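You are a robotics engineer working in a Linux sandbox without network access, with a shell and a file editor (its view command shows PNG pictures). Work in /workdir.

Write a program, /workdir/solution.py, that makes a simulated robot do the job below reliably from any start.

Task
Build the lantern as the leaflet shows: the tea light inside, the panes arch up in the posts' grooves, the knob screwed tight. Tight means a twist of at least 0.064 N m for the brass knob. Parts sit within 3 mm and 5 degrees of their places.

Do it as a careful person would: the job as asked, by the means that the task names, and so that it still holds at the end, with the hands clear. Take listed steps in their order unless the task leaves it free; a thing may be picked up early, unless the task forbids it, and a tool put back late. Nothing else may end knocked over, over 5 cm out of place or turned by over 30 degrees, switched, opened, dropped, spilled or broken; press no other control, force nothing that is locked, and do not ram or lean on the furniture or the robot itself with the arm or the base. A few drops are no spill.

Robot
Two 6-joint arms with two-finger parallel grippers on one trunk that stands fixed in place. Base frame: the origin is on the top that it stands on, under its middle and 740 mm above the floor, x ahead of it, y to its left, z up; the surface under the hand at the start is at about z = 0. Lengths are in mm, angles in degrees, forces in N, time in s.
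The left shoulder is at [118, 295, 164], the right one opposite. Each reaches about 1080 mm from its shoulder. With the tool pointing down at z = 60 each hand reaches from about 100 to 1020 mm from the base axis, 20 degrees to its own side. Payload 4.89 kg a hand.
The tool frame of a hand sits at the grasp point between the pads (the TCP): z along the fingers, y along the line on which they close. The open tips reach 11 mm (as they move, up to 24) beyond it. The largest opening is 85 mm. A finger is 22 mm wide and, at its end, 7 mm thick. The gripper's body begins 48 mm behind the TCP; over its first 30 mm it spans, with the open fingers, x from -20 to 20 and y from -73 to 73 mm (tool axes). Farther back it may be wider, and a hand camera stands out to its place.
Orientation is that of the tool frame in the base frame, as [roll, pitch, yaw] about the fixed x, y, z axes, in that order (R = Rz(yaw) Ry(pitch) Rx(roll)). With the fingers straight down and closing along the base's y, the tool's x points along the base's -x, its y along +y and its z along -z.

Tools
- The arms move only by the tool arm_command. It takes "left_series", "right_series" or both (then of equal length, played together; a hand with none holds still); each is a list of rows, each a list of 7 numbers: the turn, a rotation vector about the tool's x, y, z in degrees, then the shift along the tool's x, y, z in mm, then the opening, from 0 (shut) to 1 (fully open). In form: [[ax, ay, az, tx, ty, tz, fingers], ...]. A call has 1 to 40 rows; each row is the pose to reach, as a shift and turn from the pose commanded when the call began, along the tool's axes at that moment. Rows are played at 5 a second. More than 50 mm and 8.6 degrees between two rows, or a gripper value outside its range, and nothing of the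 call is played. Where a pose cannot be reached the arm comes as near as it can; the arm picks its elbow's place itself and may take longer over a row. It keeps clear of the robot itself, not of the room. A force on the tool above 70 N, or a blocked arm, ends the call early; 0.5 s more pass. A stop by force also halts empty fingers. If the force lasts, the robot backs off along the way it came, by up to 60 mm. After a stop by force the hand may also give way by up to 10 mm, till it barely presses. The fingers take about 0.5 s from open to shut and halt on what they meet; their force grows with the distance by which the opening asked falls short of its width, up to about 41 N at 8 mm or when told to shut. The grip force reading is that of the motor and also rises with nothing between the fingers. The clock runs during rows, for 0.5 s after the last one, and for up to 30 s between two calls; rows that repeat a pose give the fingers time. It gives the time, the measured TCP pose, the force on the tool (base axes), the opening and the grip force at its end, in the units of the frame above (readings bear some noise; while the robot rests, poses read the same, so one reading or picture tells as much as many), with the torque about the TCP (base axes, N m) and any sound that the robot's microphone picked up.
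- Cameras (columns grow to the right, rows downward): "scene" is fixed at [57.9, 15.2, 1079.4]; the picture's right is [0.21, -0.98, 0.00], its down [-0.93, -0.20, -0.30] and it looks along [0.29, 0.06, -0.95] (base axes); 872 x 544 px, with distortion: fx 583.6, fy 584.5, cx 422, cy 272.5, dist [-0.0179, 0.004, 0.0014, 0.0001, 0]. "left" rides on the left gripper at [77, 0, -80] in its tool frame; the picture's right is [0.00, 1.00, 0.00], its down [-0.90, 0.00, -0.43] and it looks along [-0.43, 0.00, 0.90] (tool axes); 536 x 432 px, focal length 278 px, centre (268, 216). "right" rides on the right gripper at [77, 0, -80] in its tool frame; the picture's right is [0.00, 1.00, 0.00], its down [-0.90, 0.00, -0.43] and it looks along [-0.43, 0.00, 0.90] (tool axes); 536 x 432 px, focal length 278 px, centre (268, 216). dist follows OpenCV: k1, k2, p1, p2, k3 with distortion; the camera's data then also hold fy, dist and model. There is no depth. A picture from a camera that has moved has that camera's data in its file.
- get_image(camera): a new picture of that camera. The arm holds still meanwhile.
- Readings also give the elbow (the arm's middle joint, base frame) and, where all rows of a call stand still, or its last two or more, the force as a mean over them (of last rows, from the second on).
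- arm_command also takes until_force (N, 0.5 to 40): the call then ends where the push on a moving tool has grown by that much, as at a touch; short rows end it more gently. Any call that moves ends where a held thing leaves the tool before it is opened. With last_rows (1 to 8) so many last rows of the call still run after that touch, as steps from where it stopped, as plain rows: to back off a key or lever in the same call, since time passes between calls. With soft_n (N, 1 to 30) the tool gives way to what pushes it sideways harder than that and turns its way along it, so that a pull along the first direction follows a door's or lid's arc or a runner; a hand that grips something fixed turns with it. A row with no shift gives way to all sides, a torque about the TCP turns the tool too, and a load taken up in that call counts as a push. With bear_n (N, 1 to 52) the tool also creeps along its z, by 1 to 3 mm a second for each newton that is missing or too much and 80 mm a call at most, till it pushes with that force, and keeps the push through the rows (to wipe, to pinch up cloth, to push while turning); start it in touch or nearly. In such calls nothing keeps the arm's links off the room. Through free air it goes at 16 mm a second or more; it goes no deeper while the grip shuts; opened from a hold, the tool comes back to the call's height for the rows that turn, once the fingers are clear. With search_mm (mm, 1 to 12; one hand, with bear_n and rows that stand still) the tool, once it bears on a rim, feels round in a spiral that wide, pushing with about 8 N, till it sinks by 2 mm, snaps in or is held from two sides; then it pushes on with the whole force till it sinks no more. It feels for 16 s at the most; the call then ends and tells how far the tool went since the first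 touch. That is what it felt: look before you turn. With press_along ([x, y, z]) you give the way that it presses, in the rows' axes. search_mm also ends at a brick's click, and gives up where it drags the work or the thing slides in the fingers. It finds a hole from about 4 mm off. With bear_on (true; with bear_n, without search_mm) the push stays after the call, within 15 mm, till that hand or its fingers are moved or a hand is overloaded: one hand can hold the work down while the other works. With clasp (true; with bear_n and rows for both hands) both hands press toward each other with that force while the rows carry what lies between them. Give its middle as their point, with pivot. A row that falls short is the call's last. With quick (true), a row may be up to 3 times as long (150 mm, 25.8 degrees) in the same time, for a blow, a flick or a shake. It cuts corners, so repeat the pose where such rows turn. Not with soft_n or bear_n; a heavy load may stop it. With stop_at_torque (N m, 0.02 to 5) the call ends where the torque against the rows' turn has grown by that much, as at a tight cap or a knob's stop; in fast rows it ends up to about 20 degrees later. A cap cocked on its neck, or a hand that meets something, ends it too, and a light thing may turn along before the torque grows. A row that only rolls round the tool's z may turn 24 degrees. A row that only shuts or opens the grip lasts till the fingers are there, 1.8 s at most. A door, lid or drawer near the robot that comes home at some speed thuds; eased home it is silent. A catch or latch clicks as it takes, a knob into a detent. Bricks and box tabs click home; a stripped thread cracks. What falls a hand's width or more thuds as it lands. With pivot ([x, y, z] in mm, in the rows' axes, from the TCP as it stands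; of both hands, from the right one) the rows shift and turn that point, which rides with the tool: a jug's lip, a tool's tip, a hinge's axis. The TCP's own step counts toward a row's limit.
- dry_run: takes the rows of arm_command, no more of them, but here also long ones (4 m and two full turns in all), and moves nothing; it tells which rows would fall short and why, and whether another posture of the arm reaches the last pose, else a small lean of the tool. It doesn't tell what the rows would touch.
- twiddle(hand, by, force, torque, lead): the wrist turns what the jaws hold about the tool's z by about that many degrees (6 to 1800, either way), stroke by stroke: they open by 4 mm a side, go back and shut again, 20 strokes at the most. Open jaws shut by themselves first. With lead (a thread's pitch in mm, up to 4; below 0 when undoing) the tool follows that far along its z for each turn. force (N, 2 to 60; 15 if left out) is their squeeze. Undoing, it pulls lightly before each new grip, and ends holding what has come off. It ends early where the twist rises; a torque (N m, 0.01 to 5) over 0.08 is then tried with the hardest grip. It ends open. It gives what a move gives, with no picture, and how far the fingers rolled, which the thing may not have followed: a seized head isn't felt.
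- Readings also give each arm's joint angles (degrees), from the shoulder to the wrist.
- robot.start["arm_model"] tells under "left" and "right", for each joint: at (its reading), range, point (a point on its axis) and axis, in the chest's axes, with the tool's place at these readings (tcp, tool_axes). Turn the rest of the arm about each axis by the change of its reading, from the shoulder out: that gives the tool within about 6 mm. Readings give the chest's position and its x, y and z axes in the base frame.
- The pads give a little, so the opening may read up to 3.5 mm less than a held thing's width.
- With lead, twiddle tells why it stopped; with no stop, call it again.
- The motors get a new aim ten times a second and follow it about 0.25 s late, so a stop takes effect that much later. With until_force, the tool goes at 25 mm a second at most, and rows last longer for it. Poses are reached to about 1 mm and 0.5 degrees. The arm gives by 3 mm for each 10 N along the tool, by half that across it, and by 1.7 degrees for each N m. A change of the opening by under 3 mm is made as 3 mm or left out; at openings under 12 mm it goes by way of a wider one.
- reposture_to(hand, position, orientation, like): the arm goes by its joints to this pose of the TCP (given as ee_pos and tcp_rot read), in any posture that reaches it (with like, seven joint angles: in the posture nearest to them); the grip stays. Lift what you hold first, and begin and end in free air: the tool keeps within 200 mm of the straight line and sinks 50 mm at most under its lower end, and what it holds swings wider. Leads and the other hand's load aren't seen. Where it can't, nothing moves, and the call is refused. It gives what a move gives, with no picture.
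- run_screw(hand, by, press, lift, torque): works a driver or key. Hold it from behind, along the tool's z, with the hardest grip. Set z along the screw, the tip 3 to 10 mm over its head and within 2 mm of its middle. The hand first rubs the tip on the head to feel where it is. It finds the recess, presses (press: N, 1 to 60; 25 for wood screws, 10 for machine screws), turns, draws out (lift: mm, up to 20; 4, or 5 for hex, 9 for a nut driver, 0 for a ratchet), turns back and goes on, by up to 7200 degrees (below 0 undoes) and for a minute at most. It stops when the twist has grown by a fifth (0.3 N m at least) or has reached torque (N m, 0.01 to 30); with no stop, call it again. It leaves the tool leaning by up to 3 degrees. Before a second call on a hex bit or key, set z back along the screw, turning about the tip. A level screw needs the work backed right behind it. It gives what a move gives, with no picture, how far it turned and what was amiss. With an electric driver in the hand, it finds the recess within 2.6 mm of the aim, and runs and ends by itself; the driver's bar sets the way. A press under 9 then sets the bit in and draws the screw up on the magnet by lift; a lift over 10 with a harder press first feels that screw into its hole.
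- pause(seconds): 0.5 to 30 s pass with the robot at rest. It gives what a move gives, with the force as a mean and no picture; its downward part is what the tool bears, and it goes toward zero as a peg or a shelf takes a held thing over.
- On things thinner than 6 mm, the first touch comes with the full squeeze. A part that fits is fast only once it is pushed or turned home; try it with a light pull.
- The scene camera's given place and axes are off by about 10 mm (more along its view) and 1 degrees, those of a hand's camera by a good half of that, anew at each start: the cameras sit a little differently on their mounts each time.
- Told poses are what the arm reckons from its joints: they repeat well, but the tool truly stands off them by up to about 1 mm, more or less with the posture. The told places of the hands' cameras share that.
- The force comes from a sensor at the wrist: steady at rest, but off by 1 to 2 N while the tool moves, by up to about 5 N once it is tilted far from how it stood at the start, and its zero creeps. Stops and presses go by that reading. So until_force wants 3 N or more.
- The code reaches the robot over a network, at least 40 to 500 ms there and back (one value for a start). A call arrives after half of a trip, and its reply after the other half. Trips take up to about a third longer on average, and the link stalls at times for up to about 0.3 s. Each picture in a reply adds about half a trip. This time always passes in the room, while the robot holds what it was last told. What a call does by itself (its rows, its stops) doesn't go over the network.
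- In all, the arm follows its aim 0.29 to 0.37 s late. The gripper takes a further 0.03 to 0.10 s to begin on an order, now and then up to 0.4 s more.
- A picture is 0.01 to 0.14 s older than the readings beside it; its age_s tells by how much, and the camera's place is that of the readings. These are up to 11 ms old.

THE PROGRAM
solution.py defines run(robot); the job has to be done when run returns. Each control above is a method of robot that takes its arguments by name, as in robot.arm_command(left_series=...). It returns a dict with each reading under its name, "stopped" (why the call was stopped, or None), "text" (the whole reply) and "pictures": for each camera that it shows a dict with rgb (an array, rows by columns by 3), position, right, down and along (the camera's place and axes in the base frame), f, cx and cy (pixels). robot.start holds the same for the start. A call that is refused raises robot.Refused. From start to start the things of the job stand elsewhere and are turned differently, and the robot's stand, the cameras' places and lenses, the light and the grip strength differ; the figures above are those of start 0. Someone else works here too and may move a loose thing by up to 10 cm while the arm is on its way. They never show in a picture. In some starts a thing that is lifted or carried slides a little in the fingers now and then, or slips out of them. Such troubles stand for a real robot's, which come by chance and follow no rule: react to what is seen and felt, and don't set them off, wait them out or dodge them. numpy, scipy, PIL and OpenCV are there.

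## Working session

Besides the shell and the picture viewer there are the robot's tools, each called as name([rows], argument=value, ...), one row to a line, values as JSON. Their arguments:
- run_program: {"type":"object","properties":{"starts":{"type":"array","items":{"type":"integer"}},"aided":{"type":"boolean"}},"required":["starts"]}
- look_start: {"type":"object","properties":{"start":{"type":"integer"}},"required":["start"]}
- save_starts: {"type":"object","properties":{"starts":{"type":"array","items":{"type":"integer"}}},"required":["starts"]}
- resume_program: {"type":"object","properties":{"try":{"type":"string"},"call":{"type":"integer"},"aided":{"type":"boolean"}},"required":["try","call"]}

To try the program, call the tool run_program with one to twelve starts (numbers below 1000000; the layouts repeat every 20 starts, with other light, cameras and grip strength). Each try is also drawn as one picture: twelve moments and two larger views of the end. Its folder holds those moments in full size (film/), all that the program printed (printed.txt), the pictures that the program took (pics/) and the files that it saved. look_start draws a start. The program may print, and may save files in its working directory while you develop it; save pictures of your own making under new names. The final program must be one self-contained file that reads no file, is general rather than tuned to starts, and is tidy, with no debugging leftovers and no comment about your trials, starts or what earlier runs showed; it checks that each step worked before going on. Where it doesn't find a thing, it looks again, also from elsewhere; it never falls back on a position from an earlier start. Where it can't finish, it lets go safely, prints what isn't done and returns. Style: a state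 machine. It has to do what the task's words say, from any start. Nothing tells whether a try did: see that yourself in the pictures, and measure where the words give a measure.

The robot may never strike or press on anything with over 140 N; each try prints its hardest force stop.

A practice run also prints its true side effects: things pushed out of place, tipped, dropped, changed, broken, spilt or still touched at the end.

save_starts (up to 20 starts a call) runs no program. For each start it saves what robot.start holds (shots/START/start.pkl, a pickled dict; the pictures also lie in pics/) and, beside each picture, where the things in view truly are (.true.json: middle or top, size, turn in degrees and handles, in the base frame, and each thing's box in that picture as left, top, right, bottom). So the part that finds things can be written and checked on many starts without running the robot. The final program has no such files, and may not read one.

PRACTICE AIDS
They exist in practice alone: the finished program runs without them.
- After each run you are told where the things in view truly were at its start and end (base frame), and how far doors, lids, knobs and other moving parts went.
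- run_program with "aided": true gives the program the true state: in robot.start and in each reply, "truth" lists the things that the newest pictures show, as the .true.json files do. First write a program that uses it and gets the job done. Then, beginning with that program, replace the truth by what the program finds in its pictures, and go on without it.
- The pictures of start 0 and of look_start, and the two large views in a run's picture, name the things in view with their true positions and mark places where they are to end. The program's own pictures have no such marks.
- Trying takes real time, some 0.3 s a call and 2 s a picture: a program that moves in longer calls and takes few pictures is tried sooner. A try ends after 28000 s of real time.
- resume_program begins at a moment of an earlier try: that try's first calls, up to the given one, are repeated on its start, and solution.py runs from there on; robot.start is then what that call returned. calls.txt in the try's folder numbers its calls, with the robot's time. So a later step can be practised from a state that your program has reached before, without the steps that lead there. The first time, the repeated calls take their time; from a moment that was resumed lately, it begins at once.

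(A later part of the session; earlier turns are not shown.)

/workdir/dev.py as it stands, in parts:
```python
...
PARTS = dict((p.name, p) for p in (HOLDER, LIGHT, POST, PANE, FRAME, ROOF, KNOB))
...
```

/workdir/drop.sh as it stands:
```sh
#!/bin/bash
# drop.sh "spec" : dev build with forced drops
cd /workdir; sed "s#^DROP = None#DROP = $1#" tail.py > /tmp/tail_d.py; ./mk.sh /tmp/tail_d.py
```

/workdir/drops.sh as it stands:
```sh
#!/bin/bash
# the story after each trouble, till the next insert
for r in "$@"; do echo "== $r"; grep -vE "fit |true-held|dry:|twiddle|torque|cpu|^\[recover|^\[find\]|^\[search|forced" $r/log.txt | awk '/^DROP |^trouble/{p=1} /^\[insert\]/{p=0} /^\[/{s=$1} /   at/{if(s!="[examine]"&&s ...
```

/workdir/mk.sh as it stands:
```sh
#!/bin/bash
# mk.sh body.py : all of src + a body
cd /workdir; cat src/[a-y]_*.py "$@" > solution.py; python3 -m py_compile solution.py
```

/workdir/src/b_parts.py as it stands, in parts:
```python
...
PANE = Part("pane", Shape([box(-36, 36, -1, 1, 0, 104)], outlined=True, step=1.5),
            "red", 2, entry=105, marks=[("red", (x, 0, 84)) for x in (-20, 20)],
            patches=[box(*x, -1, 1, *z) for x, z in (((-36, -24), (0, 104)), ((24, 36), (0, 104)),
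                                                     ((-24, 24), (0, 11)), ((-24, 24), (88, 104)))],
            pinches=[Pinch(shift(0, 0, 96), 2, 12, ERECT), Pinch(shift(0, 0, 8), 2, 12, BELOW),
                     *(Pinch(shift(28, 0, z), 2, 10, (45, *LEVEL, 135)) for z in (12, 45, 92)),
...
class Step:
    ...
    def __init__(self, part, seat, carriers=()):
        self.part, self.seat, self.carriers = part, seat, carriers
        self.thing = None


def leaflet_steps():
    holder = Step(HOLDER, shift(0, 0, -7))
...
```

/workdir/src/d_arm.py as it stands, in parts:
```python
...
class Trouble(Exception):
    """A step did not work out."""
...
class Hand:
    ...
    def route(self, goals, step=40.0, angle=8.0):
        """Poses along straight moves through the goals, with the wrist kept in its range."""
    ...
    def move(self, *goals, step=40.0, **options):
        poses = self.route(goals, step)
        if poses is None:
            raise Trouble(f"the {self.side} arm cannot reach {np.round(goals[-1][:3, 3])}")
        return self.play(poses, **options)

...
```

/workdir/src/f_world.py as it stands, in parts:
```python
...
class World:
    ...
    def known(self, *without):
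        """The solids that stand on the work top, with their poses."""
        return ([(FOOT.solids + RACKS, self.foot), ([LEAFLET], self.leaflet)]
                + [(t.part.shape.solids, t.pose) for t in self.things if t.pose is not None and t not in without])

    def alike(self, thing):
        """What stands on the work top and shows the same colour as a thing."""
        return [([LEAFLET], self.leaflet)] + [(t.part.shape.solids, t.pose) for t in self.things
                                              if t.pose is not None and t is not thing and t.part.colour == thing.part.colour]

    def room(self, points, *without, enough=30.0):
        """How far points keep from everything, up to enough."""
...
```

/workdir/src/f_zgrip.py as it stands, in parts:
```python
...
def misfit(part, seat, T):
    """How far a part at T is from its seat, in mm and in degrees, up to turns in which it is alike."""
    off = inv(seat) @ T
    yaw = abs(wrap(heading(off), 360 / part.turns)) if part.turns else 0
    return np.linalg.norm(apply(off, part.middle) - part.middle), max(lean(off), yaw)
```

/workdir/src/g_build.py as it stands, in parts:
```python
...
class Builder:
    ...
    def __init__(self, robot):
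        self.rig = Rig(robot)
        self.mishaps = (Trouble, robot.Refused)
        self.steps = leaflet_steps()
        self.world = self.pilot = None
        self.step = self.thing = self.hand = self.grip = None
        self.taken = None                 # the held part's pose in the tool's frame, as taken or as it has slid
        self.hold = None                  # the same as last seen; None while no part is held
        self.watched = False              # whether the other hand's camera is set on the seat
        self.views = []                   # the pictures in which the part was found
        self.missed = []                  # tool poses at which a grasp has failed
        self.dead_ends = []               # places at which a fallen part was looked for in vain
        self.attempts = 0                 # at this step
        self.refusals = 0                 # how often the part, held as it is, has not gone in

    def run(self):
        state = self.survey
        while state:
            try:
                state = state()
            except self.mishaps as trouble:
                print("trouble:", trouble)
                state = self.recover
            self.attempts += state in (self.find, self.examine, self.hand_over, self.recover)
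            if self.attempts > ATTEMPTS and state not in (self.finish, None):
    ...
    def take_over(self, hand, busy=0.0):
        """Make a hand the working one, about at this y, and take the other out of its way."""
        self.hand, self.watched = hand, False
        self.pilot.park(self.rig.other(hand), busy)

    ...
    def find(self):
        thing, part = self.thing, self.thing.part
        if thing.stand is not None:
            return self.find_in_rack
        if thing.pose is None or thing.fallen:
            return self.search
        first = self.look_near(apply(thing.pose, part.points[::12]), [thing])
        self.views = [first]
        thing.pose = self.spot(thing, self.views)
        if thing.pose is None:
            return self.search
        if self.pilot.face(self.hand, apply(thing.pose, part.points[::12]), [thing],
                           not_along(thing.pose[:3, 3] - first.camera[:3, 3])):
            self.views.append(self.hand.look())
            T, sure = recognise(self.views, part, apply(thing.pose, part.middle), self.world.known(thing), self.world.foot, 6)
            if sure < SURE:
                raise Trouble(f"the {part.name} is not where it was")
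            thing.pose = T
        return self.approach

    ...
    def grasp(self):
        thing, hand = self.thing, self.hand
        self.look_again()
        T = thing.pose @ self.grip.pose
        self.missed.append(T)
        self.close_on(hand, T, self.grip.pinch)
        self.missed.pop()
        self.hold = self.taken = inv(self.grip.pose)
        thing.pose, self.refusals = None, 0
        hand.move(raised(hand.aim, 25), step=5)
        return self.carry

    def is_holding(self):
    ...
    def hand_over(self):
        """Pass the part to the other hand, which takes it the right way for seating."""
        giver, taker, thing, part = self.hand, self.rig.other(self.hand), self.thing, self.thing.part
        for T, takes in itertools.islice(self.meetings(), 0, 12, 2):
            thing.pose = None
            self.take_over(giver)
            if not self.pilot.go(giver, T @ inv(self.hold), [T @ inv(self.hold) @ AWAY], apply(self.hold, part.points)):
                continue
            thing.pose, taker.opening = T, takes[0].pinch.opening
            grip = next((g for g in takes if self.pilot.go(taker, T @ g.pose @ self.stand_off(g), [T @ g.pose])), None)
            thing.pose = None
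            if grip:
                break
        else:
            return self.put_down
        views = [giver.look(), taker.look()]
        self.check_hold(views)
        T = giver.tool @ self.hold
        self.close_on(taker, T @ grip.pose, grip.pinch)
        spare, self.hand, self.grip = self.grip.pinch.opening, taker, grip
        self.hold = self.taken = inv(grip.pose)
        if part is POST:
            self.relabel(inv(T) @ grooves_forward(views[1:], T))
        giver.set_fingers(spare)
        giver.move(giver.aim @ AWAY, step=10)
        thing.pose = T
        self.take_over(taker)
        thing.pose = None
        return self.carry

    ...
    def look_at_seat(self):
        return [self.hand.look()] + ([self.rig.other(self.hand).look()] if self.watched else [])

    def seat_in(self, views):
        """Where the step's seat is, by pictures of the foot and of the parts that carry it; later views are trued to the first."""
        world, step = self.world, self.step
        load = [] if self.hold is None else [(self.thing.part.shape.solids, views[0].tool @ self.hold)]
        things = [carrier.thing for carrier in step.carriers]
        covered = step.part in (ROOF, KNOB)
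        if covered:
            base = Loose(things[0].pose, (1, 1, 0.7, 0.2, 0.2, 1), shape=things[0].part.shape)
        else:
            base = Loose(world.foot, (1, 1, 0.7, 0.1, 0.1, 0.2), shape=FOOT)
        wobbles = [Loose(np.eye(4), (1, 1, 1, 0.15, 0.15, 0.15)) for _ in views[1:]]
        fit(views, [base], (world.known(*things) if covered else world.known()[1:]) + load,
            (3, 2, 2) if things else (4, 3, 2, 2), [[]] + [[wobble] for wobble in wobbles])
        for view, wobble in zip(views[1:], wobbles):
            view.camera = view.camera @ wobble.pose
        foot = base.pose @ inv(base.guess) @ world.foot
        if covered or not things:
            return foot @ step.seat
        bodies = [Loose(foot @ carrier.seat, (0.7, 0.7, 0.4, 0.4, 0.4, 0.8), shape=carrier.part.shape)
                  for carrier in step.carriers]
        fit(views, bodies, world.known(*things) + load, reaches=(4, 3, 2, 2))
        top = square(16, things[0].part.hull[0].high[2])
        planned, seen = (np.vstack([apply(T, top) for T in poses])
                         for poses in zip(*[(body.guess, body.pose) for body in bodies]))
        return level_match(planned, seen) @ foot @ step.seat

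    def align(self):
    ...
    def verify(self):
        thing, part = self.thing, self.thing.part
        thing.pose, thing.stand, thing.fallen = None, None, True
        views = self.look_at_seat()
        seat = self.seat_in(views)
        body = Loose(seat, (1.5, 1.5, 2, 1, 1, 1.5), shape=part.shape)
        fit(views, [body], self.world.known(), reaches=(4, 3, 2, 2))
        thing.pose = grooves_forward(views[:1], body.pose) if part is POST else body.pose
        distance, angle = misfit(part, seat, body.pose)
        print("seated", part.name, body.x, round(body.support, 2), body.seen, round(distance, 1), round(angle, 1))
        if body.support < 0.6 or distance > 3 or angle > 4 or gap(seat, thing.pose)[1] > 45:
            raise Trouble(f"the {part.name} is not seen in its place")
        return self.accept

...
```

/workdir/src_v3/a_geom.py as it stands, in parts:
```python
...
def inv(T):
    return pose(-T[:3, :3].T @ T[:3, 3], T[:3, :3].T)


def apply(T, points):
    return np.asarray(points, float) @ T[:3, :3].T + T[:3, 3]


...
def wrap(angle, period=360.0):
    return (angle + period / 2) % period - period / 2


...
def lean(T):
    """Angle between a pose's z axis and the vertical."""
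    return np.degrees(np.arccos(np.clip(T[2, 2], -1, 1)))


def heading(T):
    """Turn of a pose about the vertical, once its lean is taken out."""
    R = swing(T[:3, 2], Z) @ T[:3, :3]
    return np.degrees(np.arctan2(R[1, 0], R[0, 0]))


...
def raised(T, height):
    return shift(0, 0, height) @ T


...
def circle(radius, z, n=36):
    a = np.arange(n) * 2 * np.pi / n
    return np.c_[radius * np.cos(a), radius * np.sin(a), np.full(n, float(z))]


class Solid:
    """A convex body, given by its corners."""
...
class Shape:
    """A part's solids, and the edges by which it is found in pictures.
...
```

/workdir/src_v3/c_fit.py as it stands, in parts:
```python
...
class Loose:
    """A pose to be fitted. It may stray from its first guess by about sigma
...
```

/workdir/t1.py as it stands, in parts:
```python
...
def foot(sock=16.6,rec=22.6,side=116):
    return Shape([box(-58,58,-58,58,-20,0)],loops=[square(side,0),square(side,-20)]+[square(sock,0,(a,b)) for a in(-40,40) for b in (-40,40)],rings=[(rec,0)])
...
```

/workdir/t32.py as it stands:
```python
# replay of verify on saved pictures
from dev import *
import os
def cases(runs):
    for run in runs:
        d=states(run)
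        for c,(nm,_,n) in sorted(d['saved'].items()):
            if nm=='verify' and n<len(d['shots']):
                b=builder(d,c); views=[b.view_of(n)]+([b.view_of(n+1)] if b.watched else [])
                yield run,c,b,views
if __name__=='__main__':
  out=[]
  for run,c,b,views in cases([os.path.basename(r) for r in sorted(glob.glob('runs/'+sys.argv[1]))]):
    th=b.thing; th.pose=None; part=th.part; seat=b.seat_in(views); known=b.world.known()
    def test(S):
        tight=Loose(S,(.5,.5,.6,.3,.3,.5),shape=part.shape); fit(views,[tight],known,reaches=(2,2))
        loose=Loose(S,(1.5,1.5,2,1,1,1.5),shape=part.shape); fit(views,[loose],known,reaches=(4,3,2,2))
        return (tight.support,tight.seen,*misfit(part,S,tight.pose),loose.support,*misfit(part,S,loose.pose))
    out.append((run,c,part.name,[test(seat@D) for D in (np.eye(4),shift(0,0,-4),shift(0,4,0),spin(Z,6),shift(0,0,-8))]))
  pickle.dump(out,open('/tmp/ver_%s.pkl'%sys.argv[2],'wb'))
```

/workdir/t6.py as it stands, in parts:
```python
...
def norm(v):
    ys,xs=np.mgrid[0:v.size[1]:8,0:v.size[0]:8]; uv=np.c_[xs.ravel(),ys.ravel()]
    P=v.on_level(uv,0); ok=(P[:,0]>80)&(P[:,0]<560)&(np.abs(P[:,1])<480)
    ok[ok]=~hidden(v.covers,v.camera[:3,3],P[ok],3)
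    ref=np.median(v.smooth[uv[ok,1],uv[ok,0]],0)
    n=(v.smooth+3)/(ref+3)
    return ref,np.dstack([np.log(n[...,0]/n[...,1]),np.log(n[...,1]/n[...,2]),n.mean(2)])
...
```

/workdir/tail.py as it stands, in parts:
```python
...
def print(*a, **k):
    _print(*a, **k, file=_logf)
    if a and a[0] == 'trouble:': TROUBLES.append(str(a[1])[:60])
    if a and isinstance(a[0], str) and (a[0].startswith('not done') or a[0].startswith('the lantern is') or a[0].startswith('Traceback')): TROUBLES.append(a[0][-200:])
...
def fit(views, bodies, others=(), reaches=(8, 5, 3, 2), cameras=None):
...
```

```bash
cd /workdir && cp -r src src_v4 && python3 - <<'EOF'
import re
def sub(f,a,b,n=1):
    s=open(f).read(); assert s.count(a)>=1,(f,a); 
    if n==1: assert s.count(a)==1,(f,a,s.count(a))
    open(f,'w').write(s.replace(a,b))
g='src/g_build.py'
sub('src/f_zgrip.py','''    """How far a part at T is from its seat, in mm and in degrees, up to turns in which it is alike."""
    off = inv(seat) @ T
    yaw = abs(wrap(heading(off), 360 / part.turns)) if part.turns else 0
    return np.linalg.norm(apply(off, part.middle) - part.middle), max(lean(off), yaw)
''','''    """How far a part seen at T is from its seat, in mm and in degrees, up to turns in which it is alike.

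    A small shift into the solid, down or along a pane's grooves, is the eye's error and does not count."""
    off = inv(seat) @ T
    yaw = abs(wrap(heading(off), 360 / part.turns)) if part.turns else 0
    shifted, along = apply(off, part.middle) - part.middle, 5 * (part is PANE)
    return np.linalg.norm(shifted - shifted.clip((-along, 0, -4), (along, 0, 0))), max(lean(off), yaw)
''')
sub(g,'''        thing.pose, thing.stand, thing.fallen = None, None, True
        views = self.look_at_seat()
        seat = self.seat_in(views)
        body = Loose(seat, (1.5, 1.5, 2, 1, 1, 1.5), shape=part.shape)
        fit(views, [body], self.world.known(), reaches=(4, 3, 2, 2))
''','''        thing.pose, thing.stand, thing.fallen = self.world.foot @ self.step.seat, None, True
        views = self.look_at_seat()
        seat = self.seat_in(views)
        body = Loose(seat, (0.2 if part is PANE else 1.5, 1.5, 2, 1, 1, 1.5), shape=part.shape)
        fit(views, [body], self.world.known(thing), reaches=(4, 3, 2, 2))
''')
sub(g,'''        thing.pose, self.refusals = None, 0
        hand.move(raised(hand.aim, 25), step=5)
        return self.carry
''','''        self.refusals = 0
        self.lift(25)
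        return self.carry

    def lift(self, least):
        """Raise the held part till it is free of what it stands in or lies against."""
        hand, points = self.hand, apply(self.hand.tool @ self.hold, self.thing.part.points)
        self.thing.pose = None
        free = (z for z in np.arange(least, 130, 5) if self.world.room(points + z * Z) > 2 and hand.route([raised(hand.aim, z)]))
        hand.move(raised(hand.aim, next(free, least)), step=5)
''')
sub(g,'''            thing.pose = None
            hand.move(raised(hand.aim, np.clip(300 - hand.aim[2, 3], 0, 25)), step=5)
            self.take_over(hand)
            return self.carry if self.refusals < 3 else self.put_down
''','''            self.lift(np.clip(300 - hand.aim[2, 3], 1, 25))
            self.take_over(hand)
            return self.carry if self.step.ready and self.refusals < 3 else self.put_down
''')
sub(g,'''        thing, part = self.thing, self.thing.part
        if thing.stand is not None:
            return self.find_in_rack
''','''        thing, part = self.thing, self.thing.part
        if not self.step.ready:
            return self.choose
        if thing.stand is not None:
            return self.find_in_rack
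''')
sub(g,'''        fit(views, bodies, world.known(*things) + load, reaches=(4, 3, 2, 2))
        top =''','''        fit(views, bodies, world.known(*things) + load, reaches=(4, 3, 2, 2))
        for carrier, body in zip(step.carriers, bodies):
            if step.part is PANE and body.seen > 60 and body.support < 0.38 and not carrier.redone:
                carrier.thing, carrier.redone = None, True
                raise Trouble(f"a {carrier.part.name} has left its place")
        top =''')
sub('src/b_parts.py','''        self.thing = None


def leaflet''','''        self.thing = None                 # the part that is in the seat, once the step is done
        self.redone = False               # whether that part was missed later on

    @property
    def ready(self):
        return all(carrier.thing for carrier in self.carriers)


def leaflet''')
EOF
cat > t34.py <<'EOF'
from dev import *
from t32 import cases
import os
res={}
for run,c,b,views in cases([os.path.basename(r) for r in sorted(glob.glob('runs/'+sys.argv[1]))]):
    th=b.thing; part=th.part
    for s in b.steps: s.redone=False
    th.pose=b.world.foot@b.step.seat
    try: seat=b.seat_in(views)
    except Exception as e: print(run,c,part.name,e); continue
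    shapes=[part.shape]
    if part.name=='knob':
        shapes+=[Shape([Solid(circle(r, 0, 20), circle(r, 16, 20), [26 * Z])], step=1.2,rings=[(r, 16), (r, 0)], cones=[(r, 0, r, 16), (r, 16, 0, 26)]) for r in (11.75,11.9)]
    for k,sh in enumerate(shapes):
        body = Loose(seat, (0.2 if part.name=='pane' else 1.5, 1.5, 2, 1, 1, 1.5), shape=sh)
        fit(views, [body], b.world.known(th), reaches=(4, 3, 2, 2))
        res.setdefault((part.name,k),[]).append((body.support,*misfit(PARTS[part.name],seat,body.pose),*body.x[:3],run,c))
for k,v in res.items():
    a=np.array([x[:6] for x in v]); print(k,len(v),'min',a.min(0),'max',a.max(0),'mean',a.mean(0))
    for x in v:
        if x[0]<0.62 or x[1]>2.4 or x[2]>3: print('    ',np.array(x[:6]),x[6:])
EOF
nproc; (python3 t34.py '020_*' > /tmp/a.txt 2>&1 & python3 t34.py '01[689]_*' > /tmp/b.txt 2>&1; wait); cat /tmp/a.txt /tmp/b.txt
```

```text
2
020_start23 325 pane a post has left its place
('candle holder', 0) 12 min [ 0.83  0.26  0.49 -0.49 -0.92 -0.87] max [0.95 1.57 2.52 1.72 0.18 1.26] mean [ 0.9   0.84  1.59  0.73 -0.5  -0.41]
('tea light', 0) 12 min [ 0.74  0.35  0.02 -0.19 -0.52 -0.1 ] max [0.98 1.03 0.94 1.   0.46 0.73] mean [ 0.91  0.69  0.37  0.44 -0.    0.3 ]
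('post', 0) 48 min [ 0.84  0.13  0.14 -1.58 -0.73 -1.26] max [0.99 1.8  1.51 1.19 0.81 1.54] mean [ 0.93  0.48  0.62 -0.11 -0.08  0.01]
('pane', 0) 45 min [ 0.73  0.    0.09 -0.   -0.23 -2.64] max [1.   0.62 2.2  0.05 0.36 0.59] mean [ 0.94  0.16  0.72  0.    0.02 -1.22]
('frame', 0) 11 min [ 0.93  0.31  0.13 -1.06 -0.93 -0.24] max [0.96 1.41 0.99 0.59 0.38 0.43] mean [ 0.95  0.76  0.42 -0.06 -0.26  0.12]
('roof', 0) 11 min [ 0.75  0.21  0.08 -0.32 -0.29 -1.13] max [ 0.92  0.77  0.91  0.81  0.44 -0.36] mean [ 0.83  0.47  0.39  0.25 -0.03 -0.73]
('knob', 0) 11 min [ 0.84  0.57  0.11 -0.28 -0.78  0.47] max [0.95 2.13 0.68 0.22 0.78 1.98] mean [ 0.91  1.53  0.38 -0.05  0.26  1.42]
('knob', 1) 11 min [ 0.87  0.51  0.06  0.06 -0.49 -0.98] max [0.95 0.96 0.77 0.84 0.13 0.9 ] mean [ 0.91  0.71  0.49  0.5  -0.11 -0.04]
('knob', 2) 11 min [ 0.88  0.46  0.3   0.42 -0.68 -2.53] max [ 0.95  1.61  0.88  1.43  0.13 -0.46] mean [ 0.92  1.12  0.58  0.96 -0.39 -1.42]
('candle holder', 0) 15 min [ 0.84  0.36  0.18 -0.72 -0.76 -1.09] max [0.96 1.54 2.15 1.75 0.69 0.69] mean [ 0.91  0.79  1.45  0.62 -0.31 -0.5 ]
('tea light', 0) 14 min [ 0.68  0.24  0.15 -0.43 -0.5   0.01] max [0.98 0.98 1.01 0.77 0.35 0.74] mean [ 0.89  0.6   0.41  0.23 -0.1   0.31]
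('post', 0) 56 min [ 0.78  0.06  0.07 -0.82 -0.71 -1.26] max [0.98 2.13 2.02 1.48 1.36 1.9 ] mean [ 0.93  0.55  0.63 -0.   -0.08  0.09]
('pane', 0) 52 min [ 0.67  0.02  0.15 -0.   -0.28 -2.42] max [1.   0.82 2.48 0.   0.31 0.82] mean [ 0.92  0.17  0.83  0.    0.01 -1.44]
('frame', 0) 11 min [ 0.86  0.34  0.09 -0.61 -0.83 -0.33] max [0.97 0.99 1.05 0.83 0.52 0.4 ] mean [ 0.93  0.66  0.46  0.11 -0.19  0.09]
('roof', 0) 10 min [ 0.75  0.28  0.12  0.2  -0.32 -1.38] max [ 0.92  0.92  0.52  0.9   0.66 -0.37] mean [ 0.83  0.5   0.31  0.41  0.17 -0.8 ]
('knob', 0) 5 min [ 0.92  0.41  0.11 -0.32 -0.73 -0.01] max [0.96 2.88 0.58 0.45 1.06 2.66] mean [0.95 1.35 0.35 0.16 0.26 1.12]
     [ 0.96  2.88  0.52 -0.32  1.06  2.66] ('016_start0', 462)
('knob', 1) 5 min [ 0.88  0.81  0.1   0.14 -0.59 -1.46] max [0.97 1.2  1.19 1.06 0.45 1.13] mean [ 0.94  0.99  0.39  0.73 -0.09 -0.27]
('knob', 2) 5 min [ 0.88  0.53  0.3   0.46 -0.75 -2.87] max [ 0.97  1.89  1.33  1.67 -0.07 -0.17] mean [ 0.93  1.38  0.52  1.25 -0.38 -1.61]
```

```bash
cd /workdir && sed -i 's/11\.6/11.75/g' src/b_parts.py && grep -n "11.75" src/b_parts.py; ls runs | tr '\n' ' '; echo; for r in runs/0{14,15,16,17,18,19,20}_*; do f=$r/log.txt; [ -f $f ] || f=$r/printed.txt; grep -H -E "leaves|left the|STOP.*(held|gone|slip)|^DROP " $f | cut -c1-200; done | head -60
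```

```text
112:            Shape([Solid(circle(11.75, 0, 20), circle(11.75, 16, 20), [26 * Z])], step=1.2,
113:                  rings=[(11.75, 16), (11.75, 0)], cones=[(11.75, 0, 11.75, 16), (11.75, 16, 0, 26)]),
002_start1 003_start1 004_start1 005_start1 006_start0 006_start2 006_start5 006_start8 007_start2 008_start2 009_start0 010_start0 011_start2 012_start3 012_start4 012_start7 013_start0 013_start1 013_start10 013_start11 013_start12 013_start13 013_start5 013_start6 013_start8 013_start9 014_start9 015_start0 015_start1 015_start11 015_start14 015_start15 015_start16 015_start17 015_start18 015_start19 015_start5 015_start6 015_start8 016_start0 016_start19 016_start5 016_start6 017_start5 018_start1 018_start2 018_start3 018_start4 018_start6 018_start7 019_start10 019_start11 019_start12 019_start13 019_start8 019_start9 020_start20 020_start21 020_start22 020_start23 020_start24 020_start25 020_start26 020_start27 020_start28 020_start29 020_start36 020_start39 
runs/015_start1/printed.txt:   STOP arm_command stopped in row 8 (right hand): the held thing left the tool; the commanded pose is now the measured one [ 318.11 -150.05  224.57] []
runs/015_start1/printed.txt:trouble: stopped in row 8 (right hand): the held thing left the tool; the commanded pose is now the measured one
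runs/015_start6/printed.txt:   STOP arm_command stopped in row 12 (left hand): the held thing left the tool; the commanded pose is now the measured one [322.8  108.8  277.84] []
runs/015_start6/printed.txt:trouble: stopped in row 12 (left hand): the held thing left the tool; the commanded pose is now the measured one
runs/016_start5/log.txt:   STOP arm_command stopped in row 6 (left hand): the held thing left the tool; the commanded pose is now the measured one [496.3  261.5  190.77] []
runs/016_start5/log.txt:trouble: stopped in row 6 (left hand): the held thing left the tool; the commanded pose is now the measured one
runs/018_start1/log.txt:DROP candle holder 5 of 27 at [288.66 258.44 168.78]
runs/018_start1/log.txt:DROP tea light 1 of 12 at [285.36  21.88  51.75]
runs/018_start1/log.txt:DROP post 5 of 18 at [374.1  303.8  221.82]
runs/018_start1/log.txt:   STOP arm_command stopped in row 5 (right hand): the held thing left the tool; the commanded pose is now the measured one [ 380.65 -219.38  142.04] []
runs/018_start1/log.txt:trouble: stopped in row 5 (right hand): the held thing left the tool; the commanded pose is now the measured one
runs/018_start2/log.txt:DROP candle holder 15 of 16 at [384.25   4.99  99.06]
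runs/018_start3/log.txt:DROP candle holder 15 of 23 at [344.34 -77.46  98.53]
runs/018_start3/log.txt:DROP tea light 8 of 12 at [317.35  -0.72 118.97]
runs/018_start3/log.txt:DROP post 3 of 33 at [373.9   85.9  157.74]
runs/018_start3/log.txt:   STOP arm_command stopped in row 9 (right hand): the held thing left the tool; the commanded pose is now the measured one [ 331.93 -312.89   57.9 ] []
runs/018_start3/log.txt:trouble: stopped in row 9 (right hand): the held thing left the tool; the commanded pose is now the measured one
runs/018_start4/log.txt:DROP candle holder 6 of 10 at [295.03 -71.22  98.96]
runs/018_start4/log.txt:DROP tea light 1 of 19 at [241.82 -88.1   51.18]
runs/018_start4/log.txt:DROP post 1 of 27 at [444.31  33.31  93.3 ]
runs/018_start6/log.txt:DROP candle holder 7 of 16 at [184.46 116.31 169.32]
runs/018_start6/log.txt:DROP tea light 2 of 27 at [182.48  -4.67  85.49]
runs/018_start6/log.txt:DROP post 10 of 18 at [300.5   10.4  253.95]
runs/018_start7/log.txt:DROP candle holder 22 of 26 at [318.02  24.57 133.97]
runs/018_start7/log.txt:DROP tea light 10 of 12 at [328.03  17.74 119.66]
runs/019_start10/log.txt:DROP pane 9 of 30 at [ 387.44 -139.08  246.07]
runs/019_start10/log.txt:DROP frame 10 of 18 at [290.18 -89.29 201.14]
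runs/019_start10/log.txt:   STOP arm_command stopped in row 23 (right hand): the held thing left the tool; the commanded pose is now the measured one [ 239.11 -126.98  266.02] []
runs/019_start10/log.txt:trouble: stopped in row 23 (right hand): the held thing left the tool; the commanded pose is now the measured one
runs/019_start10/log.txt:DROP roof 9 of 18 at [ 272.27 -178.98  185.92]
runs/019_start10/log.txt:DROP knob 5 of 15 at [450.21 239.26 190.64]
runs/019_start11/log.txt:DROP pane 15 of 19 at [383.66 -55.65 245.68]
runs/019_start11/log.txt:DROP frame 18 of 28 at [347.75 -91.62 202.71]
runs/019_start12/log.txt:DROP pane 10 of 30 at [383.14 -80.43 246.26]
runs/019_start12/log.txt:DROP frame 2 of 26 at [173.62  59.06  72.75]
runs/019_start12/log.txt:DROP roof 2 of 14 at [ 169.12 -113.96   84.31]
runs/019_start12/log.txt:DROP knob 24 of 27 at [328.91  75.89 261.97]
runs/019_start13/log.txt:DROP pane 4 of 19 at [ 278.78 -210.12  181.49]
runs/019_start8/log.txt:DROP pane 6 of 29 at [ 444.26 -102.47  246.02]
runs/019_start8/log.txt:DROP frame 25 of 33 at [305.41  19.15 200.87]
runs/019_start9/log.txt:DROP pane 1 of 12 at [ 399.4  -158.79   85.5 ]
runs/019_start9/log.txt:DROP frame 27 of 32 at [284.97   3.06 195.42]
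runs/019_start9/log.txt:DROP roof 5 of 18 at [ 242.79 -271.56  185.6 ]
runs/019_start9/log.txt:DROP knob 3 of 13 at [210.04 153.4  119.05]
runs/020_start20/log.txt:   STOP arm_command stopped in row 5 (left hand): the held thing left the tool; the commanded pose is now the measured one [374.2  304.2  153.49] []
runs/020_start20/log.txt:trouble: stopped in row 5 (left hand): the held thing left the tool; the commanded pose is now the measured one
runs/020_start26/log.txt:   STOP arm_command stopped in row 11 (left hand): the held thing left the tool; the commanded pose is now the measured one [329.1  123.3  277.64] []
runs/020_start26/log.txt:trouble: stopped in row 11 (left hand): the held thing left the tool; the commanded pose is now the measured one
runs/020_start28/log.txt:   STOP arm_command stopped in row 1 (left hand): the held thing left the tool; the commanded pose is now the measured one [208.5  308.6   58.28] []
runs/020_start28/log.txt:trouble: stopped in row 1 (left hand): the held thing left the tool; the commanded pose is now the measured one
runs/020_start28/log.txt:   STOP arm_command stopped in row 5 (right hand): the held thing left the tool; the commanded pose is now the measured one [ 531.43 -220.77   90.84] []
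runs/020_start28/log.txt:trouble: stopped in row 5 (right hand): the held thing left the tool; the commanded pose is now the measured one
```

```bash
cd /workdir && ./drop.sh "([[0],[1],[2,3,4,5]],7,True)"
```

```text
(no output)
```

run_program(starts=[2,7,14,15,16,17,18,19], aided=true)

```text
start 2: the program ran to its end; ended at 542 s after 294 calls; force stops 0; side effects: none; picture: runs/021_start2/film.png
truly, at the start (base frame, mm): brass candle holder middle [282.0, 286.0, 19.0], turned -133.0 degrees; battery tea light middle [219.0, -27.0, 32.0], turned -49.0 degrees; grooved post middle [375.0, 255.0, 69.0], turned -90.0 degrees; grooved post middle [445.0, 255.0, 69.0], turned 0.0 degrees; grooved post middle [375.0, 185.0, 69.0], turned 0.0 degrees; grooved post middle [445.0, 185.0, 69.0], turned -180.0 degrees; stamped acetate pane middle [448.0, -160.0, 61.0], turned -90.0 degrees; stamped acetate pane middle [378.0, -160.0, 61.0], turned -90.0 degrees; stamped acetate pane middle [448.0, -270.0, 61.0], turned -90.0 degrees; stamped acetate pane middle [378.0, -270.0, 61.0], turned -90.0 degrees; square lantern frame middle [295.0, -140.0, 16.0], turned -90.0 degrees; lantern roof middle [292.0, -272.0, 38.0], turned -90.0 degrees; brass knob middle [236.0, 139.0, 22.0], turned -168.0 degrees; lantern leaflet middle [638.0, -56.0, 133.0], turned -89.0 degrees; lantern foot middle [385.0, 5.0, 19.0], turned -90.0 degrees; lantern board middle [375.0, 5.0, 14.0], turned -90.0 degrees
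truly, at the end (base frame, mm): brass candle holder middle [385.0, 5.0, 32.0], turned 145.0 degrees; battery tea light middle [386.0, 6.0, 52.0], turned -120.0 degrees; grooved post middle [375.0, 255.0, 69.0], turned -90.0 degrees; grooved post middle [345.0, 45.0, 74.0], turned 90.0 degrees; grooved post middle [345.0, -35.0, 74.0], turned 180.0 degrees; grooved post middle [425.0, 45.0, 74.0], turned 0.0 degrees; stamped acetate pane middle [448.0, -160.0, 61.0], turned -90.0 degrees; stamped acetate pane middle [378.0, -160.0, 61.0], turned -90.0 degrees; stamped acetate pane middle [448.0, -270.0, 61.0], turned -90.0 degrees; stamped acetate pane middle [378.0, -270.0, 61.0], turned -90.0 degrees; square lantern frame middle [295.0, -140.0, 16.0], turned -90.0 degrees; lantern roof middle [292.0, -272.0, 38.0], turned -90.0 degrees; brass knob middle [236.0, 139.0, 22.0], turned -168.0 degrees; lantern foot middle [385.0, 5.0, 19.0], turned -90.0 degrees; lantern board middle [375.0, 5.0, 14.0], turned -90.0 degrees; lantern leaflet middle [638.0, -56.0, 133.0], turned -89.0 degrees
3 troubles; ['the lantern is cut short']

start 7: the program ran to its end; ended at 547 s after 284 calls; force stops 0; side effects: none; picture: runs/021_start7/film.png
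truly, at the start (base frame, mm): brass candle holder middle [168.0, 200.0, 15.0], turned -171.0 degrees; battery tea light middle [279.0, 107.0, 36.0], turned 104.0 degrees; grooved post middle [325.0, 255.0, 69.0], turned -90.0 degrees; grooved post middle [395.0, 255.0, 69.0], turned 0.0 degrees; grooved post middle [325.0, 185.0, 69.0], turned 0.0 degrees; grooved post middle [395.0, 185.0, 69.0], turned 180.0 degrees; stamped acetate pane middle [398.0, -160.0, 61.0], turned -90.0 degrees; stamped acetate pane middle [328.0, -160.0, 61.0], turned -90.0 degrees; stamped acetate pane middle [398.0, -270.0, 61.0], turned -90.0 degrees; stamped acetate pane middle [328.0, -270.0, 61.0], turned -90.0 degrees; square lantern frame middle [157.0, -17.0, 14.0], turned 127.0 degrees; lantern roof middle [226.0, -227.0, 38.0], turned 38.0 degrees; brass knob middle [194.0, 147.0, 22.0], turned -15.0 degrees; lantern leaflet middle [586.0, -39.0, 133.0], turned -89.0 degrees; lantern foot middle [335.0, 5.0, 19.0], turned -90.0 degrees; lantern board middle [325.0, 5.0, 14.0], turned -90.0 degrees
truly, at the end (base frame, mm): brass candle holder middle [335.0, 4.0, 32.0], turned -51.0 degrees; battery tea light middle [336.0, 4.0, 52.0], turned -58.0 degrees; grooved post middle [325.0, 255.0, 69.0], turned -90.0 degrees; grooved post middle [295.0, 45.0, 74.0], turned 91.0 degrees; grooved post middle [295.0, -35.0, 74.0], turned 180.0 degrees; grooved post middle [375.0, 45.0, 74.0], turned 0.0 degrees; stamped acetate pane middle [398.0, -160.0, 61.0], turned -90.0 degrees; stamped acetate pane middle [328.0, -160.0, 61.0], turned -90.0 degrees; stamped acetate pane middle [398.0, -270.0, 61.0], turned -90.0 degrees; stamped acetate pane middle [328.0, -270.0, 61.0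], turned -90.0 degrees; square lantern frame middle [157.0, -17.0, 14.0], turned 127.0 degrees; lantern roof middle [226.0, -227.0, 38.0], turned 38.0 degrees; brass knob middle [194.0, 147.0, 22.0], turned -14.0 degrees; lantern foot middle [335.0, 5.0, 19.0], turned -90.0 degrees; lantern board middle [325.0, 5.0, 14.0], turned -90.0 degrees; lantern leaflet middle [586.0, -39.0, 133.0], turned -89.0 degrees
3 troubles; ['the lantern is cut short']

start 14: the program ran to its end; ended at 538 s after 299 calls; force stops 0; side effects: none; picture: runs/021_start14/film.png
truly, at the start (base frame, mm): brass candle holder middle [229.0, 190.0, 17.0], turned 22.0 degrees; battery tea light middle [283.0, 111.0, 36.0], turned -119.0 degrees; grooved post middle [375.0, 155.0, 69.0], turned -90.0 degrees; grooved post middle [445.0, 155.0, 69.0], turned 0.0 degrees; grooved post middle [375.0, 85.0, 69.0], turned 0.0 degrees; grooved post middle [445.0, 85.0, 69.0], turned 180.0 degrees; stamped acetate pane middle [448.0, -260.0, 61.0], turned -90.0 degrees; stamped acetate pane middle [378.0, -260.0, 61.0], turned -90.0 degrees; stamped acetate pane middle [448.0, -370.0, 61.0], turned -90.0 degrees; stamped acetate pane middle [378.0, -370.0, 61.0], turned -90.0 degrees; square lantern frame middle [214.0, -95.0, 14.0], turned -133.0 degrees; lantern roof middle [292.0, -372.0, 38.0], turned -90.0 degrees; brass knob middle [220.0, 51.0, 13.0], turned -68.0 degrees; lantern leaflet middle [632.0, -136.0, 133.0], turned -91.0 degrees; lantern foot middle [385.0, -95.0, 19.0], turned -90.0 degrees; lantern board middle [375.0, -95.0, 14.0], turned -90.0 degrees
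truly, at the end (base frame, mm): brass candle holder middle [385.0, -95.0, 32.0], turned -17.0 degrees; battery tea light middle [385.0, -95.0, 52.0], turned 150.0 degrees; grooved post middle [375.0, 155.0, 69.0], turned -90.0 degrees; grooved post middle [345.0, -55.0, 74.0], turned 90.0 degrees; grooved post middle [345.0, -135.0, 74.0], turned 179.0 degrees; grooved post middle [425.0, -55.0, 74.0], turned 0.0 degrees; stamped acetate pane middle [448.0, -260.0, 61.0], turned -90.0 degrees; stamped acetate pane middle [378.0, -260.0, 61.0], turned -90.0 degrees; stamped acetate pane middle [448.0, -370.0, 61.0], turned -90.0 degrees; stamped acetate pane middle [378.0, -370.0, 61.0], turned -90.0 degrees; square lantern frame middle [214.0, -95.0, 14.0], turned -133.0 degrees; lantern roof middle [292.0, -372.0, 38.0], turned -90.0 degrees; brass knob middle [220.0, 51.0, 13.0], turned -68.0 degrees; lantern foot middle [385.0, -95.0, 19.0], turned -90.0 degrees; lantern board middle [375.0, -95.0, 14.0], turned -90.0 degrees; lantern leaflet middle [632.0, -136.0, 133.0], turned -91.0 degrees
3 troubles; ['the lantern is cut short']

start 15: the program ran to its end; ended at 523 s after 313 calls; force stops 0; side effects: none; picture: runs/021_start15/film.png
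truly, at the start (base frame, mm): brass candle holder middle [301.0, 246.0, 19.0], turned -180.0 degrees; battery tea light middle [208.0, 179.0, 27.0], turned -178.0 degrees; grooved post middle [375.0, 305.0, 69.0], turned -90.0 degrees; grooved post middle [445.0, 305.0, 69.0], turned 0.0 degrees; grooved post middle [375.0, 235.0, 69.0], turned 0.0 degrees; grooved post middle [445.0, 235.0, 69.0], turned -180.0 degrees; stamped acetate pane middle [448.0, -110.0, 61.0], turned -90.0 degrees; stamped acetate pane middle [378.0, -110.0, 61.0], turned -90.0 degrees; stamped acetate pane middle [448.0, -220.0, 61.0], turned -90.0 degrees; stamped acetate pane middle [378.0, -220.0, 61.0], turned -90.0 degrees; square lantern frame middle [228.0, 29.0, 15.0], turned 60.0 degrees; lantern roof middle [292.0, -222.0, 38.0], turned -90.0 degrees; brass knob middle [337.0, 303.0, 22.0], turned -63.0 degrees; lantern leaflet middle [642.0, 80.0, 133.0], turned -91.0 degrees; lantern foot middle [385.0, 55.0, 19.0], turned -90.0 degrees; lantern board middle [375.0, 55.0, 14.0], turned -90.0 degrees
truly, at the end (base frame, mm): brass candle holder middle [385.0, 55.0, 32.0], turned 93.0 degrees; battery tea light middle [386.0, 55.0, 52.0], turned -45.0 degrees; grooved post middle [425.0, 15.0, 74.0], turned 0.0 degrees; grooved post middle [345.0, 95.0, 74.0], turned 90.0 degrees; grooved post middle [345.0, 15.0, 74.0], turned -179.0 degrees; grooved post middle [425.0, 95.0, 74.0], turned 0.0 degrees; stamped acetate pane middle [448.0, -110.0, 61.0], turned -90.0 degrees; stamped acetate pane middle [378.0, -110.0, 61.0], turned -90.0 degrees; stamped acetate pane middle [448.0, -220.0, 61.0], turned -90.0 degrees; stamped acetate pane middle [378.0, -220.0, 61.0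], turned -90.0 degrees; square lantern frame middle [228.0, 29.0, 15.0], turned 60.0 degrees; lantern roof middle [292.0, -222.0, 38.0], turned -90.0 degrees; brass knob middle [337.0, 303.0, 22.0], turned -63.0 degrees; lantern foot middle [385.0, 55.0, 19.0], turned -90.0 degrees; lantern board middle [375.0, 55.0, 14.0], turned -90.0 degrees; lantern leaflet middle [642.0, 80.0, 133.0], turned -91.0 degrees
3 troubles; ['the lantern is cut short']

start 16: the program ran to its end; ended at 409 s after 215 calls; force stops 0; side effects: none; picture: runs/021_start16/film.png
truly, at the start (base frame, mm): brass candle holder middle [264.0, 197.0, 19.0], turned 158.0 degrees; battery tea light middle [194.0, -36.0, 19.0], turned -85.0 degrees; grooved post middle [375.0, 205.0, 69.0], turned -90.0 degrees; grooved post middle [445.0, 205.0, 69.0], turned 0.0 degrees; grooved post middle [375.0, 135.0, 69.0], turned 0.0 degrees; grooved post middle [445.0, 135.0, 69.0], turned 180.0 degrees; stamped acetate pane middle [448.0, -210.0, 61.0], turned -90.0 degrees; stamped acetate pane middle [378.0, -210.0, 61.0], turned -90.0 degrees; stamped acetate pane middle [448.0, -320.0, 61.0], turned -90.0 degrees; stamped acetate pane middle [378.0, -320.0, 61.0], turned -90.0 degrees; square lantern frame middle [295.0, -190.0, 16.0], turned -90.0 degrees; lantern roof middle [292.0, -322.0, 38.0], turned -90.0 degrees; brass knob middle [453.0, 245.0, 22.0], turned 65.0 degrees; lantern leaflet middle [638.0, -60.0, 133.0], turned -90.0 degrees; lantern foot middle [385.0, -45.0, 19.0], turned -90.0 degrees; lantern board middle [375.0, -45.0, 14.0], turned -90.0 degrees
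truly, at the end (base frame, mm): brass candle holder middle [385.0, -45.0, 32.0], turned 18.0 degrees; battery tea light middle [297.0, -162.0, 36.0], turned -36.0 degrees; grooved post middle [375.0, 205.0, 69.0], turned -90.0 degrees; grooved post middle [445.0, 205.0, 69.0], turned 0.0 degrees; grooved post middle [375.0, 135.0, 69.0], turned 0.0 degrees; grooved post middle [445.0, 135.0, 69.0], turned -180.0 degrees; stamped acetate pane middle [448.0, -210.0, 61.0], turned -90.0 degrees; stamped acetate pane middle [378.0, -210.0, 61.0], turned -90.0 degrees; stamped acetate pane middle [448.0, -320.0, 61.0], turned -90.0 degrees; stamped acetate pane middle [378.0, -320.0, 61.0], turned -90.0 degrees; square lantern frame middle [306.0, -151.0, 27.0], turned -88.0 degrees; lantern roof middle [292.0, -322.0, 38.0], turned -90.0 degrees; brass knob middle [453.0, 245.0, 22.0], turned 65.0 degrees
1 troubles; ['not done: tea light, post, post, post, post, pane, pane, pane, pane, frame, roof, knob']

start 17: the program ran to its end; ended at 576 s after 260 calls; force stops 0; side effects: none; picture: runs/021_start17/film.png
truly, at the start (base frame, mm): brass candle holder middle [247.0, 315.0, 19.0], turned -36.0 degrees; battery tea light middle [499.0, 285.0, 36.0], turned 89.0 degrees; grooved post middle [375.0, 305.0, 69.0], turned -90.0 degrees; grooved post middle [445.0, 305.0, 69.0], turned 0.0 degrees; grooved post middle [375.0, 235.0, 69.0], turned 0.0 degrees; grooved post middle [445.0, 235.0, 69.0], turned -180.0 degrees; stamped acetate pane middle [448.0, -110.0, 61.0], turned -90.0 degrees; stamped acetate pane middle [378.0, -110.0, 61.0], turned -90.0 degrees; stamped acetate pane middle [448.0, -220.0, 61.0], turned -90.0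 degrees; stamped acetate pane middle [378.0, -220.0, 61.0], turned -90.0 degrees; square lantern frame middle [207.0, -33.0, 13.0], turned 10.0 degrees; lantern roof middle [292.0, -222.0, 38.0], turned -90.0 degrees; brass knob middle [262.0, 60.0, 22.0], turned -152.0 degrees; lantern leaflet middle [639.0, 64.0, 133.0], turned -88.0 degrees; lantern foot middle [385.0, 55.0, 19.0], turned -90.0 degrees; lantern board middle [375.0, 55.0, 14.0], turned -90.0 degrees
truly, at the end (base frame, mm): brass candle holder middle [385.0, 55.0, 32.0], turned 87.0 degrees; battery tea light middle [386.0, 55.0, 52.0], turned -5.0 degrees; grooved post middle [375.0, 305.0, 69.0], turned -90.0 degrees; grooved post middle [445.0, 305.0, 69.0], turned 0.0 degrees; grooved post middle [375.0, 235.0, 69.0], turned 0.0 degrees; grooved post middle [425.0, 95.0, 74.0], turned 1.0 degrees; stamped acetate pane middle [448.0, -110.0, 61.0], turned -90.0 degrees; stamped acetate pane middle [378.0, -110.0, 61.0], turned -90.0 degrees; stamped acetate pane middle [448.0, -220.0, 61.0], turned -90.0 degrees; stamped acetate pane middle [378.0, -220.0, 61.0], turned -90.0 degrees; square lantern frame middle [207.0, -33.0, 13.0], turned 10.0 degrees; lantern roof middle [292.0, -222.0, 38.0], turned -90.0 degrees; brass knob middle [262.0, 60.0, 22.0], turned -152.0 degrees; lantern leaflet middle [639.0, 64.0, 133.0], turned -88.0 degrees; lantern foot middle [385.0, 55.0, 19.0], turned -90.0 degrees; lantern board middle [375.0, 55.0, 14.0], turned -90.0 degrees
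3 troubles; ['the lantern is cut short']

start 18: the program ran to its end; ended at 555 s after 259 calls; force stops 0; side effects: none; picture: runs/021_start18/film.png
truly, at the start (base frame, mm): brass candle holder middle [279.0, 178.0, 19.0], turned 157.0 degrees; battery tea light middle [211.0, 204.0, 27.0], turned -91.0 degrees; grooved post middle [375.0, 205.0, 69.0], turned -90.0 degrees; grooved post middle [445.0, 205.0, 69.0], turned 0.0 degrees; grooved post middle [375.0, 135.0, 69.0], turned 0.0 degrees; grooved post middle [445.0, 135.0, 69.0], turned -180.0 degrees; stamped acetate pane middle [448.0, -210.0, 61.0], turned -90.0 degrees; stamped acetate pane middle [378.0, -210.0, 61.0], turned -90.0 degrees; stamped acetate pane middle [448.0, -320.0, 61.0], turned -90.0 degrees; stamped acetate pane middle [378.0, -320.0, 61.0], turned -90.0 degrees; square lantern frame middle [218.0, -8.0, 14.0], turned 83.0 degrees; lantern roof middle [305.0, -296.0, 38.0], turned -175.0 degrees; brass knob middle [221.0, -176.0, 17.0], turned -72.0 degrees; lantern leaflet middle [647.0, -182.0, 133.0], turned -90.0 degrees; lantern foot middle [385.0, -45.0, 19.0], turned -90.0 degrees; lantern board middle [375.0, -45.0, 14.0], turned -90.0 degrees
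truly, at the end (base frame, mm): brass candle holder middle [385.0, -45.0, 32.0], turned 59.0 degrees; battery tea light middle [385.0, -45.0, 52.0], turned 86.0 degrees; grooved post middle [375.0, 205.0, 69.0], turned -90.0 degrees; grooved post middle [345.0, -5.0, 74.0], turned 90.0 degrees; grooved post middle [375.0, 135.0, 69.0], turned 0.0 degrees; grooved post middle [425.0, -5.0, 74.0], turned 0.0 degrees; stamped acetate pane middle [448.0, -210.0, 61.0], turned -90.0 degrees; stamped acetate pane middle [378.0, -210.0, 61.0], turned -90.0 degrees; stamped acetate pane middle [378.0, -320.0, 61.0], turned -90.0 degrees; square lantern frame middle [218.0, -8.0, 14.0], turned 83.0 degrees; lantern roof middle [305.0, -296.0, 38.0], turned -175.0 degrees; brass knob middle [221.0, -176.0, 17.0], turned -72.0 degrees; lantern foot middle [385.0, -45.0, 19.0], turned -90.0 degrees; lantern board middle [375.0, -45.0, 14.0], turned -90.0 degrees; lantern leaflet middle [647.0, -182.0, 133.0], turned -90.0 degrees
3 troubles; ['the lantern is cut short']

start 19: the program ran to its end; ended at 495 s after 269 calls; force stops 0; side effects: none; picture: runs/021_start19/film.png
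truly, at the start (base frame, mm): brass candle holder middle [309.0, 331.0, 19.0], turned 142.0 degrees; battery tea light middle [193.0, 277.0, 19.0], turned 85.0 degrees; grooved post middle [375.0, 305.0, 69.0], turned -90.0 degrees; grooved post middle [445.0, 305.0, 69.0], turned 0.0 degrees; grooved post middle [375.0, 235.0, 69.0], turned 0.0 degrees; grooved post middle [445.0, 235.0, 69.0], turned 180.0 degrees; stamped acetate pane middle [448.0, -110.0, 61.0], turned -90.0 degrees; stamped acetate pane middle [378.0, -110.0, 61.0], turned -90.0 degrees; stamped acetate pane middle [448.0, -220.0, 61.0], turned -90.0 degrees; stamped acetate pane middle [378.0, -220.0, 61.0], turned -90.0 degrees; square lantern frame middle [239.0, 54.0, 16.0], turned -30.0 degrees; lantern roof middle [307.0, -115.0, 38.0], turned 78.0 degrees; brass knob middle [240.0, 188.0, 22.0], turned 8.0 degrees; lantern leaflet middle [640.0, 55.0, 133.0], turned -90.0 degrees; lantern foot middle [385.0, 55.0, 19.0], turned -90.0 degrees; lantern board middle [375.0, 55.0, 14.0], turned -90.0 degrees
truly, at the end (base frame, mm): brass candle holder middle [385.0, 55.0, 32.0], turned 170.0 degrees; battery tea light middle [386.0, 55.0, 52.0], turned 112.0 degrees; grooved post middle [375.0, 305.0, 69.0], turned -90.0 degrees; grooved post middle [345.0, 95.0, 74.0], turned 90.0 degrees; grooved post middle [375.0, 235.0, 69.0], turned 0.0 degrees; grooved post middle [425.0, 95.0, 74.0], turned 0.0 degrees; stamped acetate pane middle [448.0, -110.0, 61.0], turned -90.0 degrees; stamped acetate pane middle [380.0, -110.0, 61.0], turned -90.0 degrees; stamped acetate pane middle [448.0, -220.0, 61.0], turned -90.0 degrees; stamped acetate pane middle [378.0, -220.0, 61.0],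 turned -90.0 degrees; square lantern frame middle [239.0, 54.0, 16.0], turned -30.0 degrees; lantern roof middle [307.0, -115.0, 38.0], turned 78.0 degrees; brass knob middle [240.0, 188.0, 22.0], turned 8.0 degrees; lantern foot middle [385.0, 55.0, 19.0], turned -90.0 degrees; lantern board middle [375.0, 55.0, 14.0], turned -90.0 degrees; lantern leaflet middle [640.0, 55.0, 133.0], turned -90.0 degrees
3 troubles; ['the lantern is cut short']
```

```bash
cd /workdir; N=14 ./drops.sh runs/021_start16; grep -vE "fit |true-held" runs/021_start16/log.txt | tail -40 | cut -c1-200
```

```text
== runs/021_start16
DROP candle holder 5 of 25 at [269.82 184.88 134.25]
[examine] 73 left  at [456.49 243.57 28.26] lean 88.8 yaw 175.1 [([270.0, 184.0, 19.0], 0, 144.0)]
[examine] 91 left  at [270.26 184.33 19.26] lean 0.4 yaw 125.7 [([270.0, 184.0, 19.0], 0, 144.0)]
[approach] 101 left [grasp] 103 left [carry] 107 left 
   at [ 239.96 -242.5    35.46] lean 0.0 yaw 0.0 [([297.0, -162.0, 36.0], 0, -36.0)]
[examine] call 150 t=271 tea light right
   cpu 5.0
   at [ 270.89 -163.93   25.3 ] lean 95.8 yaw 85.3 [([297.0, -162.0, 36.0], 0, -36.0)]
[search] call 153 t=276 tea light right
   at [493.05  51.08  35.22] lean 0.0 yaw 0.0 [([297.0, -162.0, 36.0], 0, -36.0)]
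[examine] call 156 t=282 tea light right
   cpu 4.9
   at [384.77 -45.33  37.48] lean 175.3 yaw -107.7 [([297.0, -162.0, 36.0], 0, -36.0)]
[search] call 161 t=289 tea light left
   at [499.81   8.9   35.83] lean 0.0 yaw 0.0 [([297.0, -162.0, 36.0], 0, -36.0)]
[examine] call 166 t=300 tea light right
   cpu 11.1
   at [565.14 -99.23  21.08] lean 88.1 yaw -161.8 [([297.0, -162.0, 36.0], 0, -36.0)]
[search] call 176 t=322 tea light right
   at [ 571.87 -288.6    26.  ] lean 0.0 yaw 0.0 [([297.0, -162.0, 36.0], 0, -36.0)]
[examine] call 179 t=330 tea light right
   cpu 4.9
   at [ 561.06 -254.25   11.81] lean 156.7 yaw 47.9 [([297.0, -162.0, 36.0], 0, -36.0)]
[search] call 182 t=334 tea light right
   at [ 352.91 -119.53   51.59] lean 0.0 yaw 0.0 [([297.0, -162.0, 36.0], 0, -36.0)]
[examine] call 185 t=340 tea light right
   cpu 5.2
   at [ 334.26 -116.52   36.46] lean 165.1 yaw -29.0 [([297.0, -162.0, 36.0], 0, -36.0)]
[search] call 188 t=343 tea light right
   at [497.3  -97.87  35.78] lean 0.0 yaw 0.0 [([297.0, -162.0, 36.0], 0, -36.0)]
[examine] call 191 t=350 tea light right
   cpu 18.4
   at [ 563.67 -117.7    16.32] lean 90.2 yaw -97.9 [([297.0, -162.0, 36.0], 0, -36.0)]
[search] call 201 t=378 tea light right
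   at [ 394.69 -201.76  102.01] lean 0.0 yaw 0.0 [([297.0, -162.0, 36.0], 0, -36.0)]
[examine] call 204 t=387 tea light right
   cpu 10.9
   at [ 343.52 -118.6    41.29] lean 45.0 yaw -55.6 [([297.0, -162.0, 36.0], 0, -36.0)]
[search] call 210 t=398 tea light right
   at [ 604.19 -292.38   26.  ] lean 0.0 yaw 0.0 [([297.0, -162.0, 36.0], 0, -36.0)]
[give_up] call 213 t=406 tea light right
[finish] call 213 t=406 tea light right
not done: tea light, post, post, post, post, pane, pane, pane, pane, frame, roof, knob
calls 215 pictures 59 cpu 140 real 721
```

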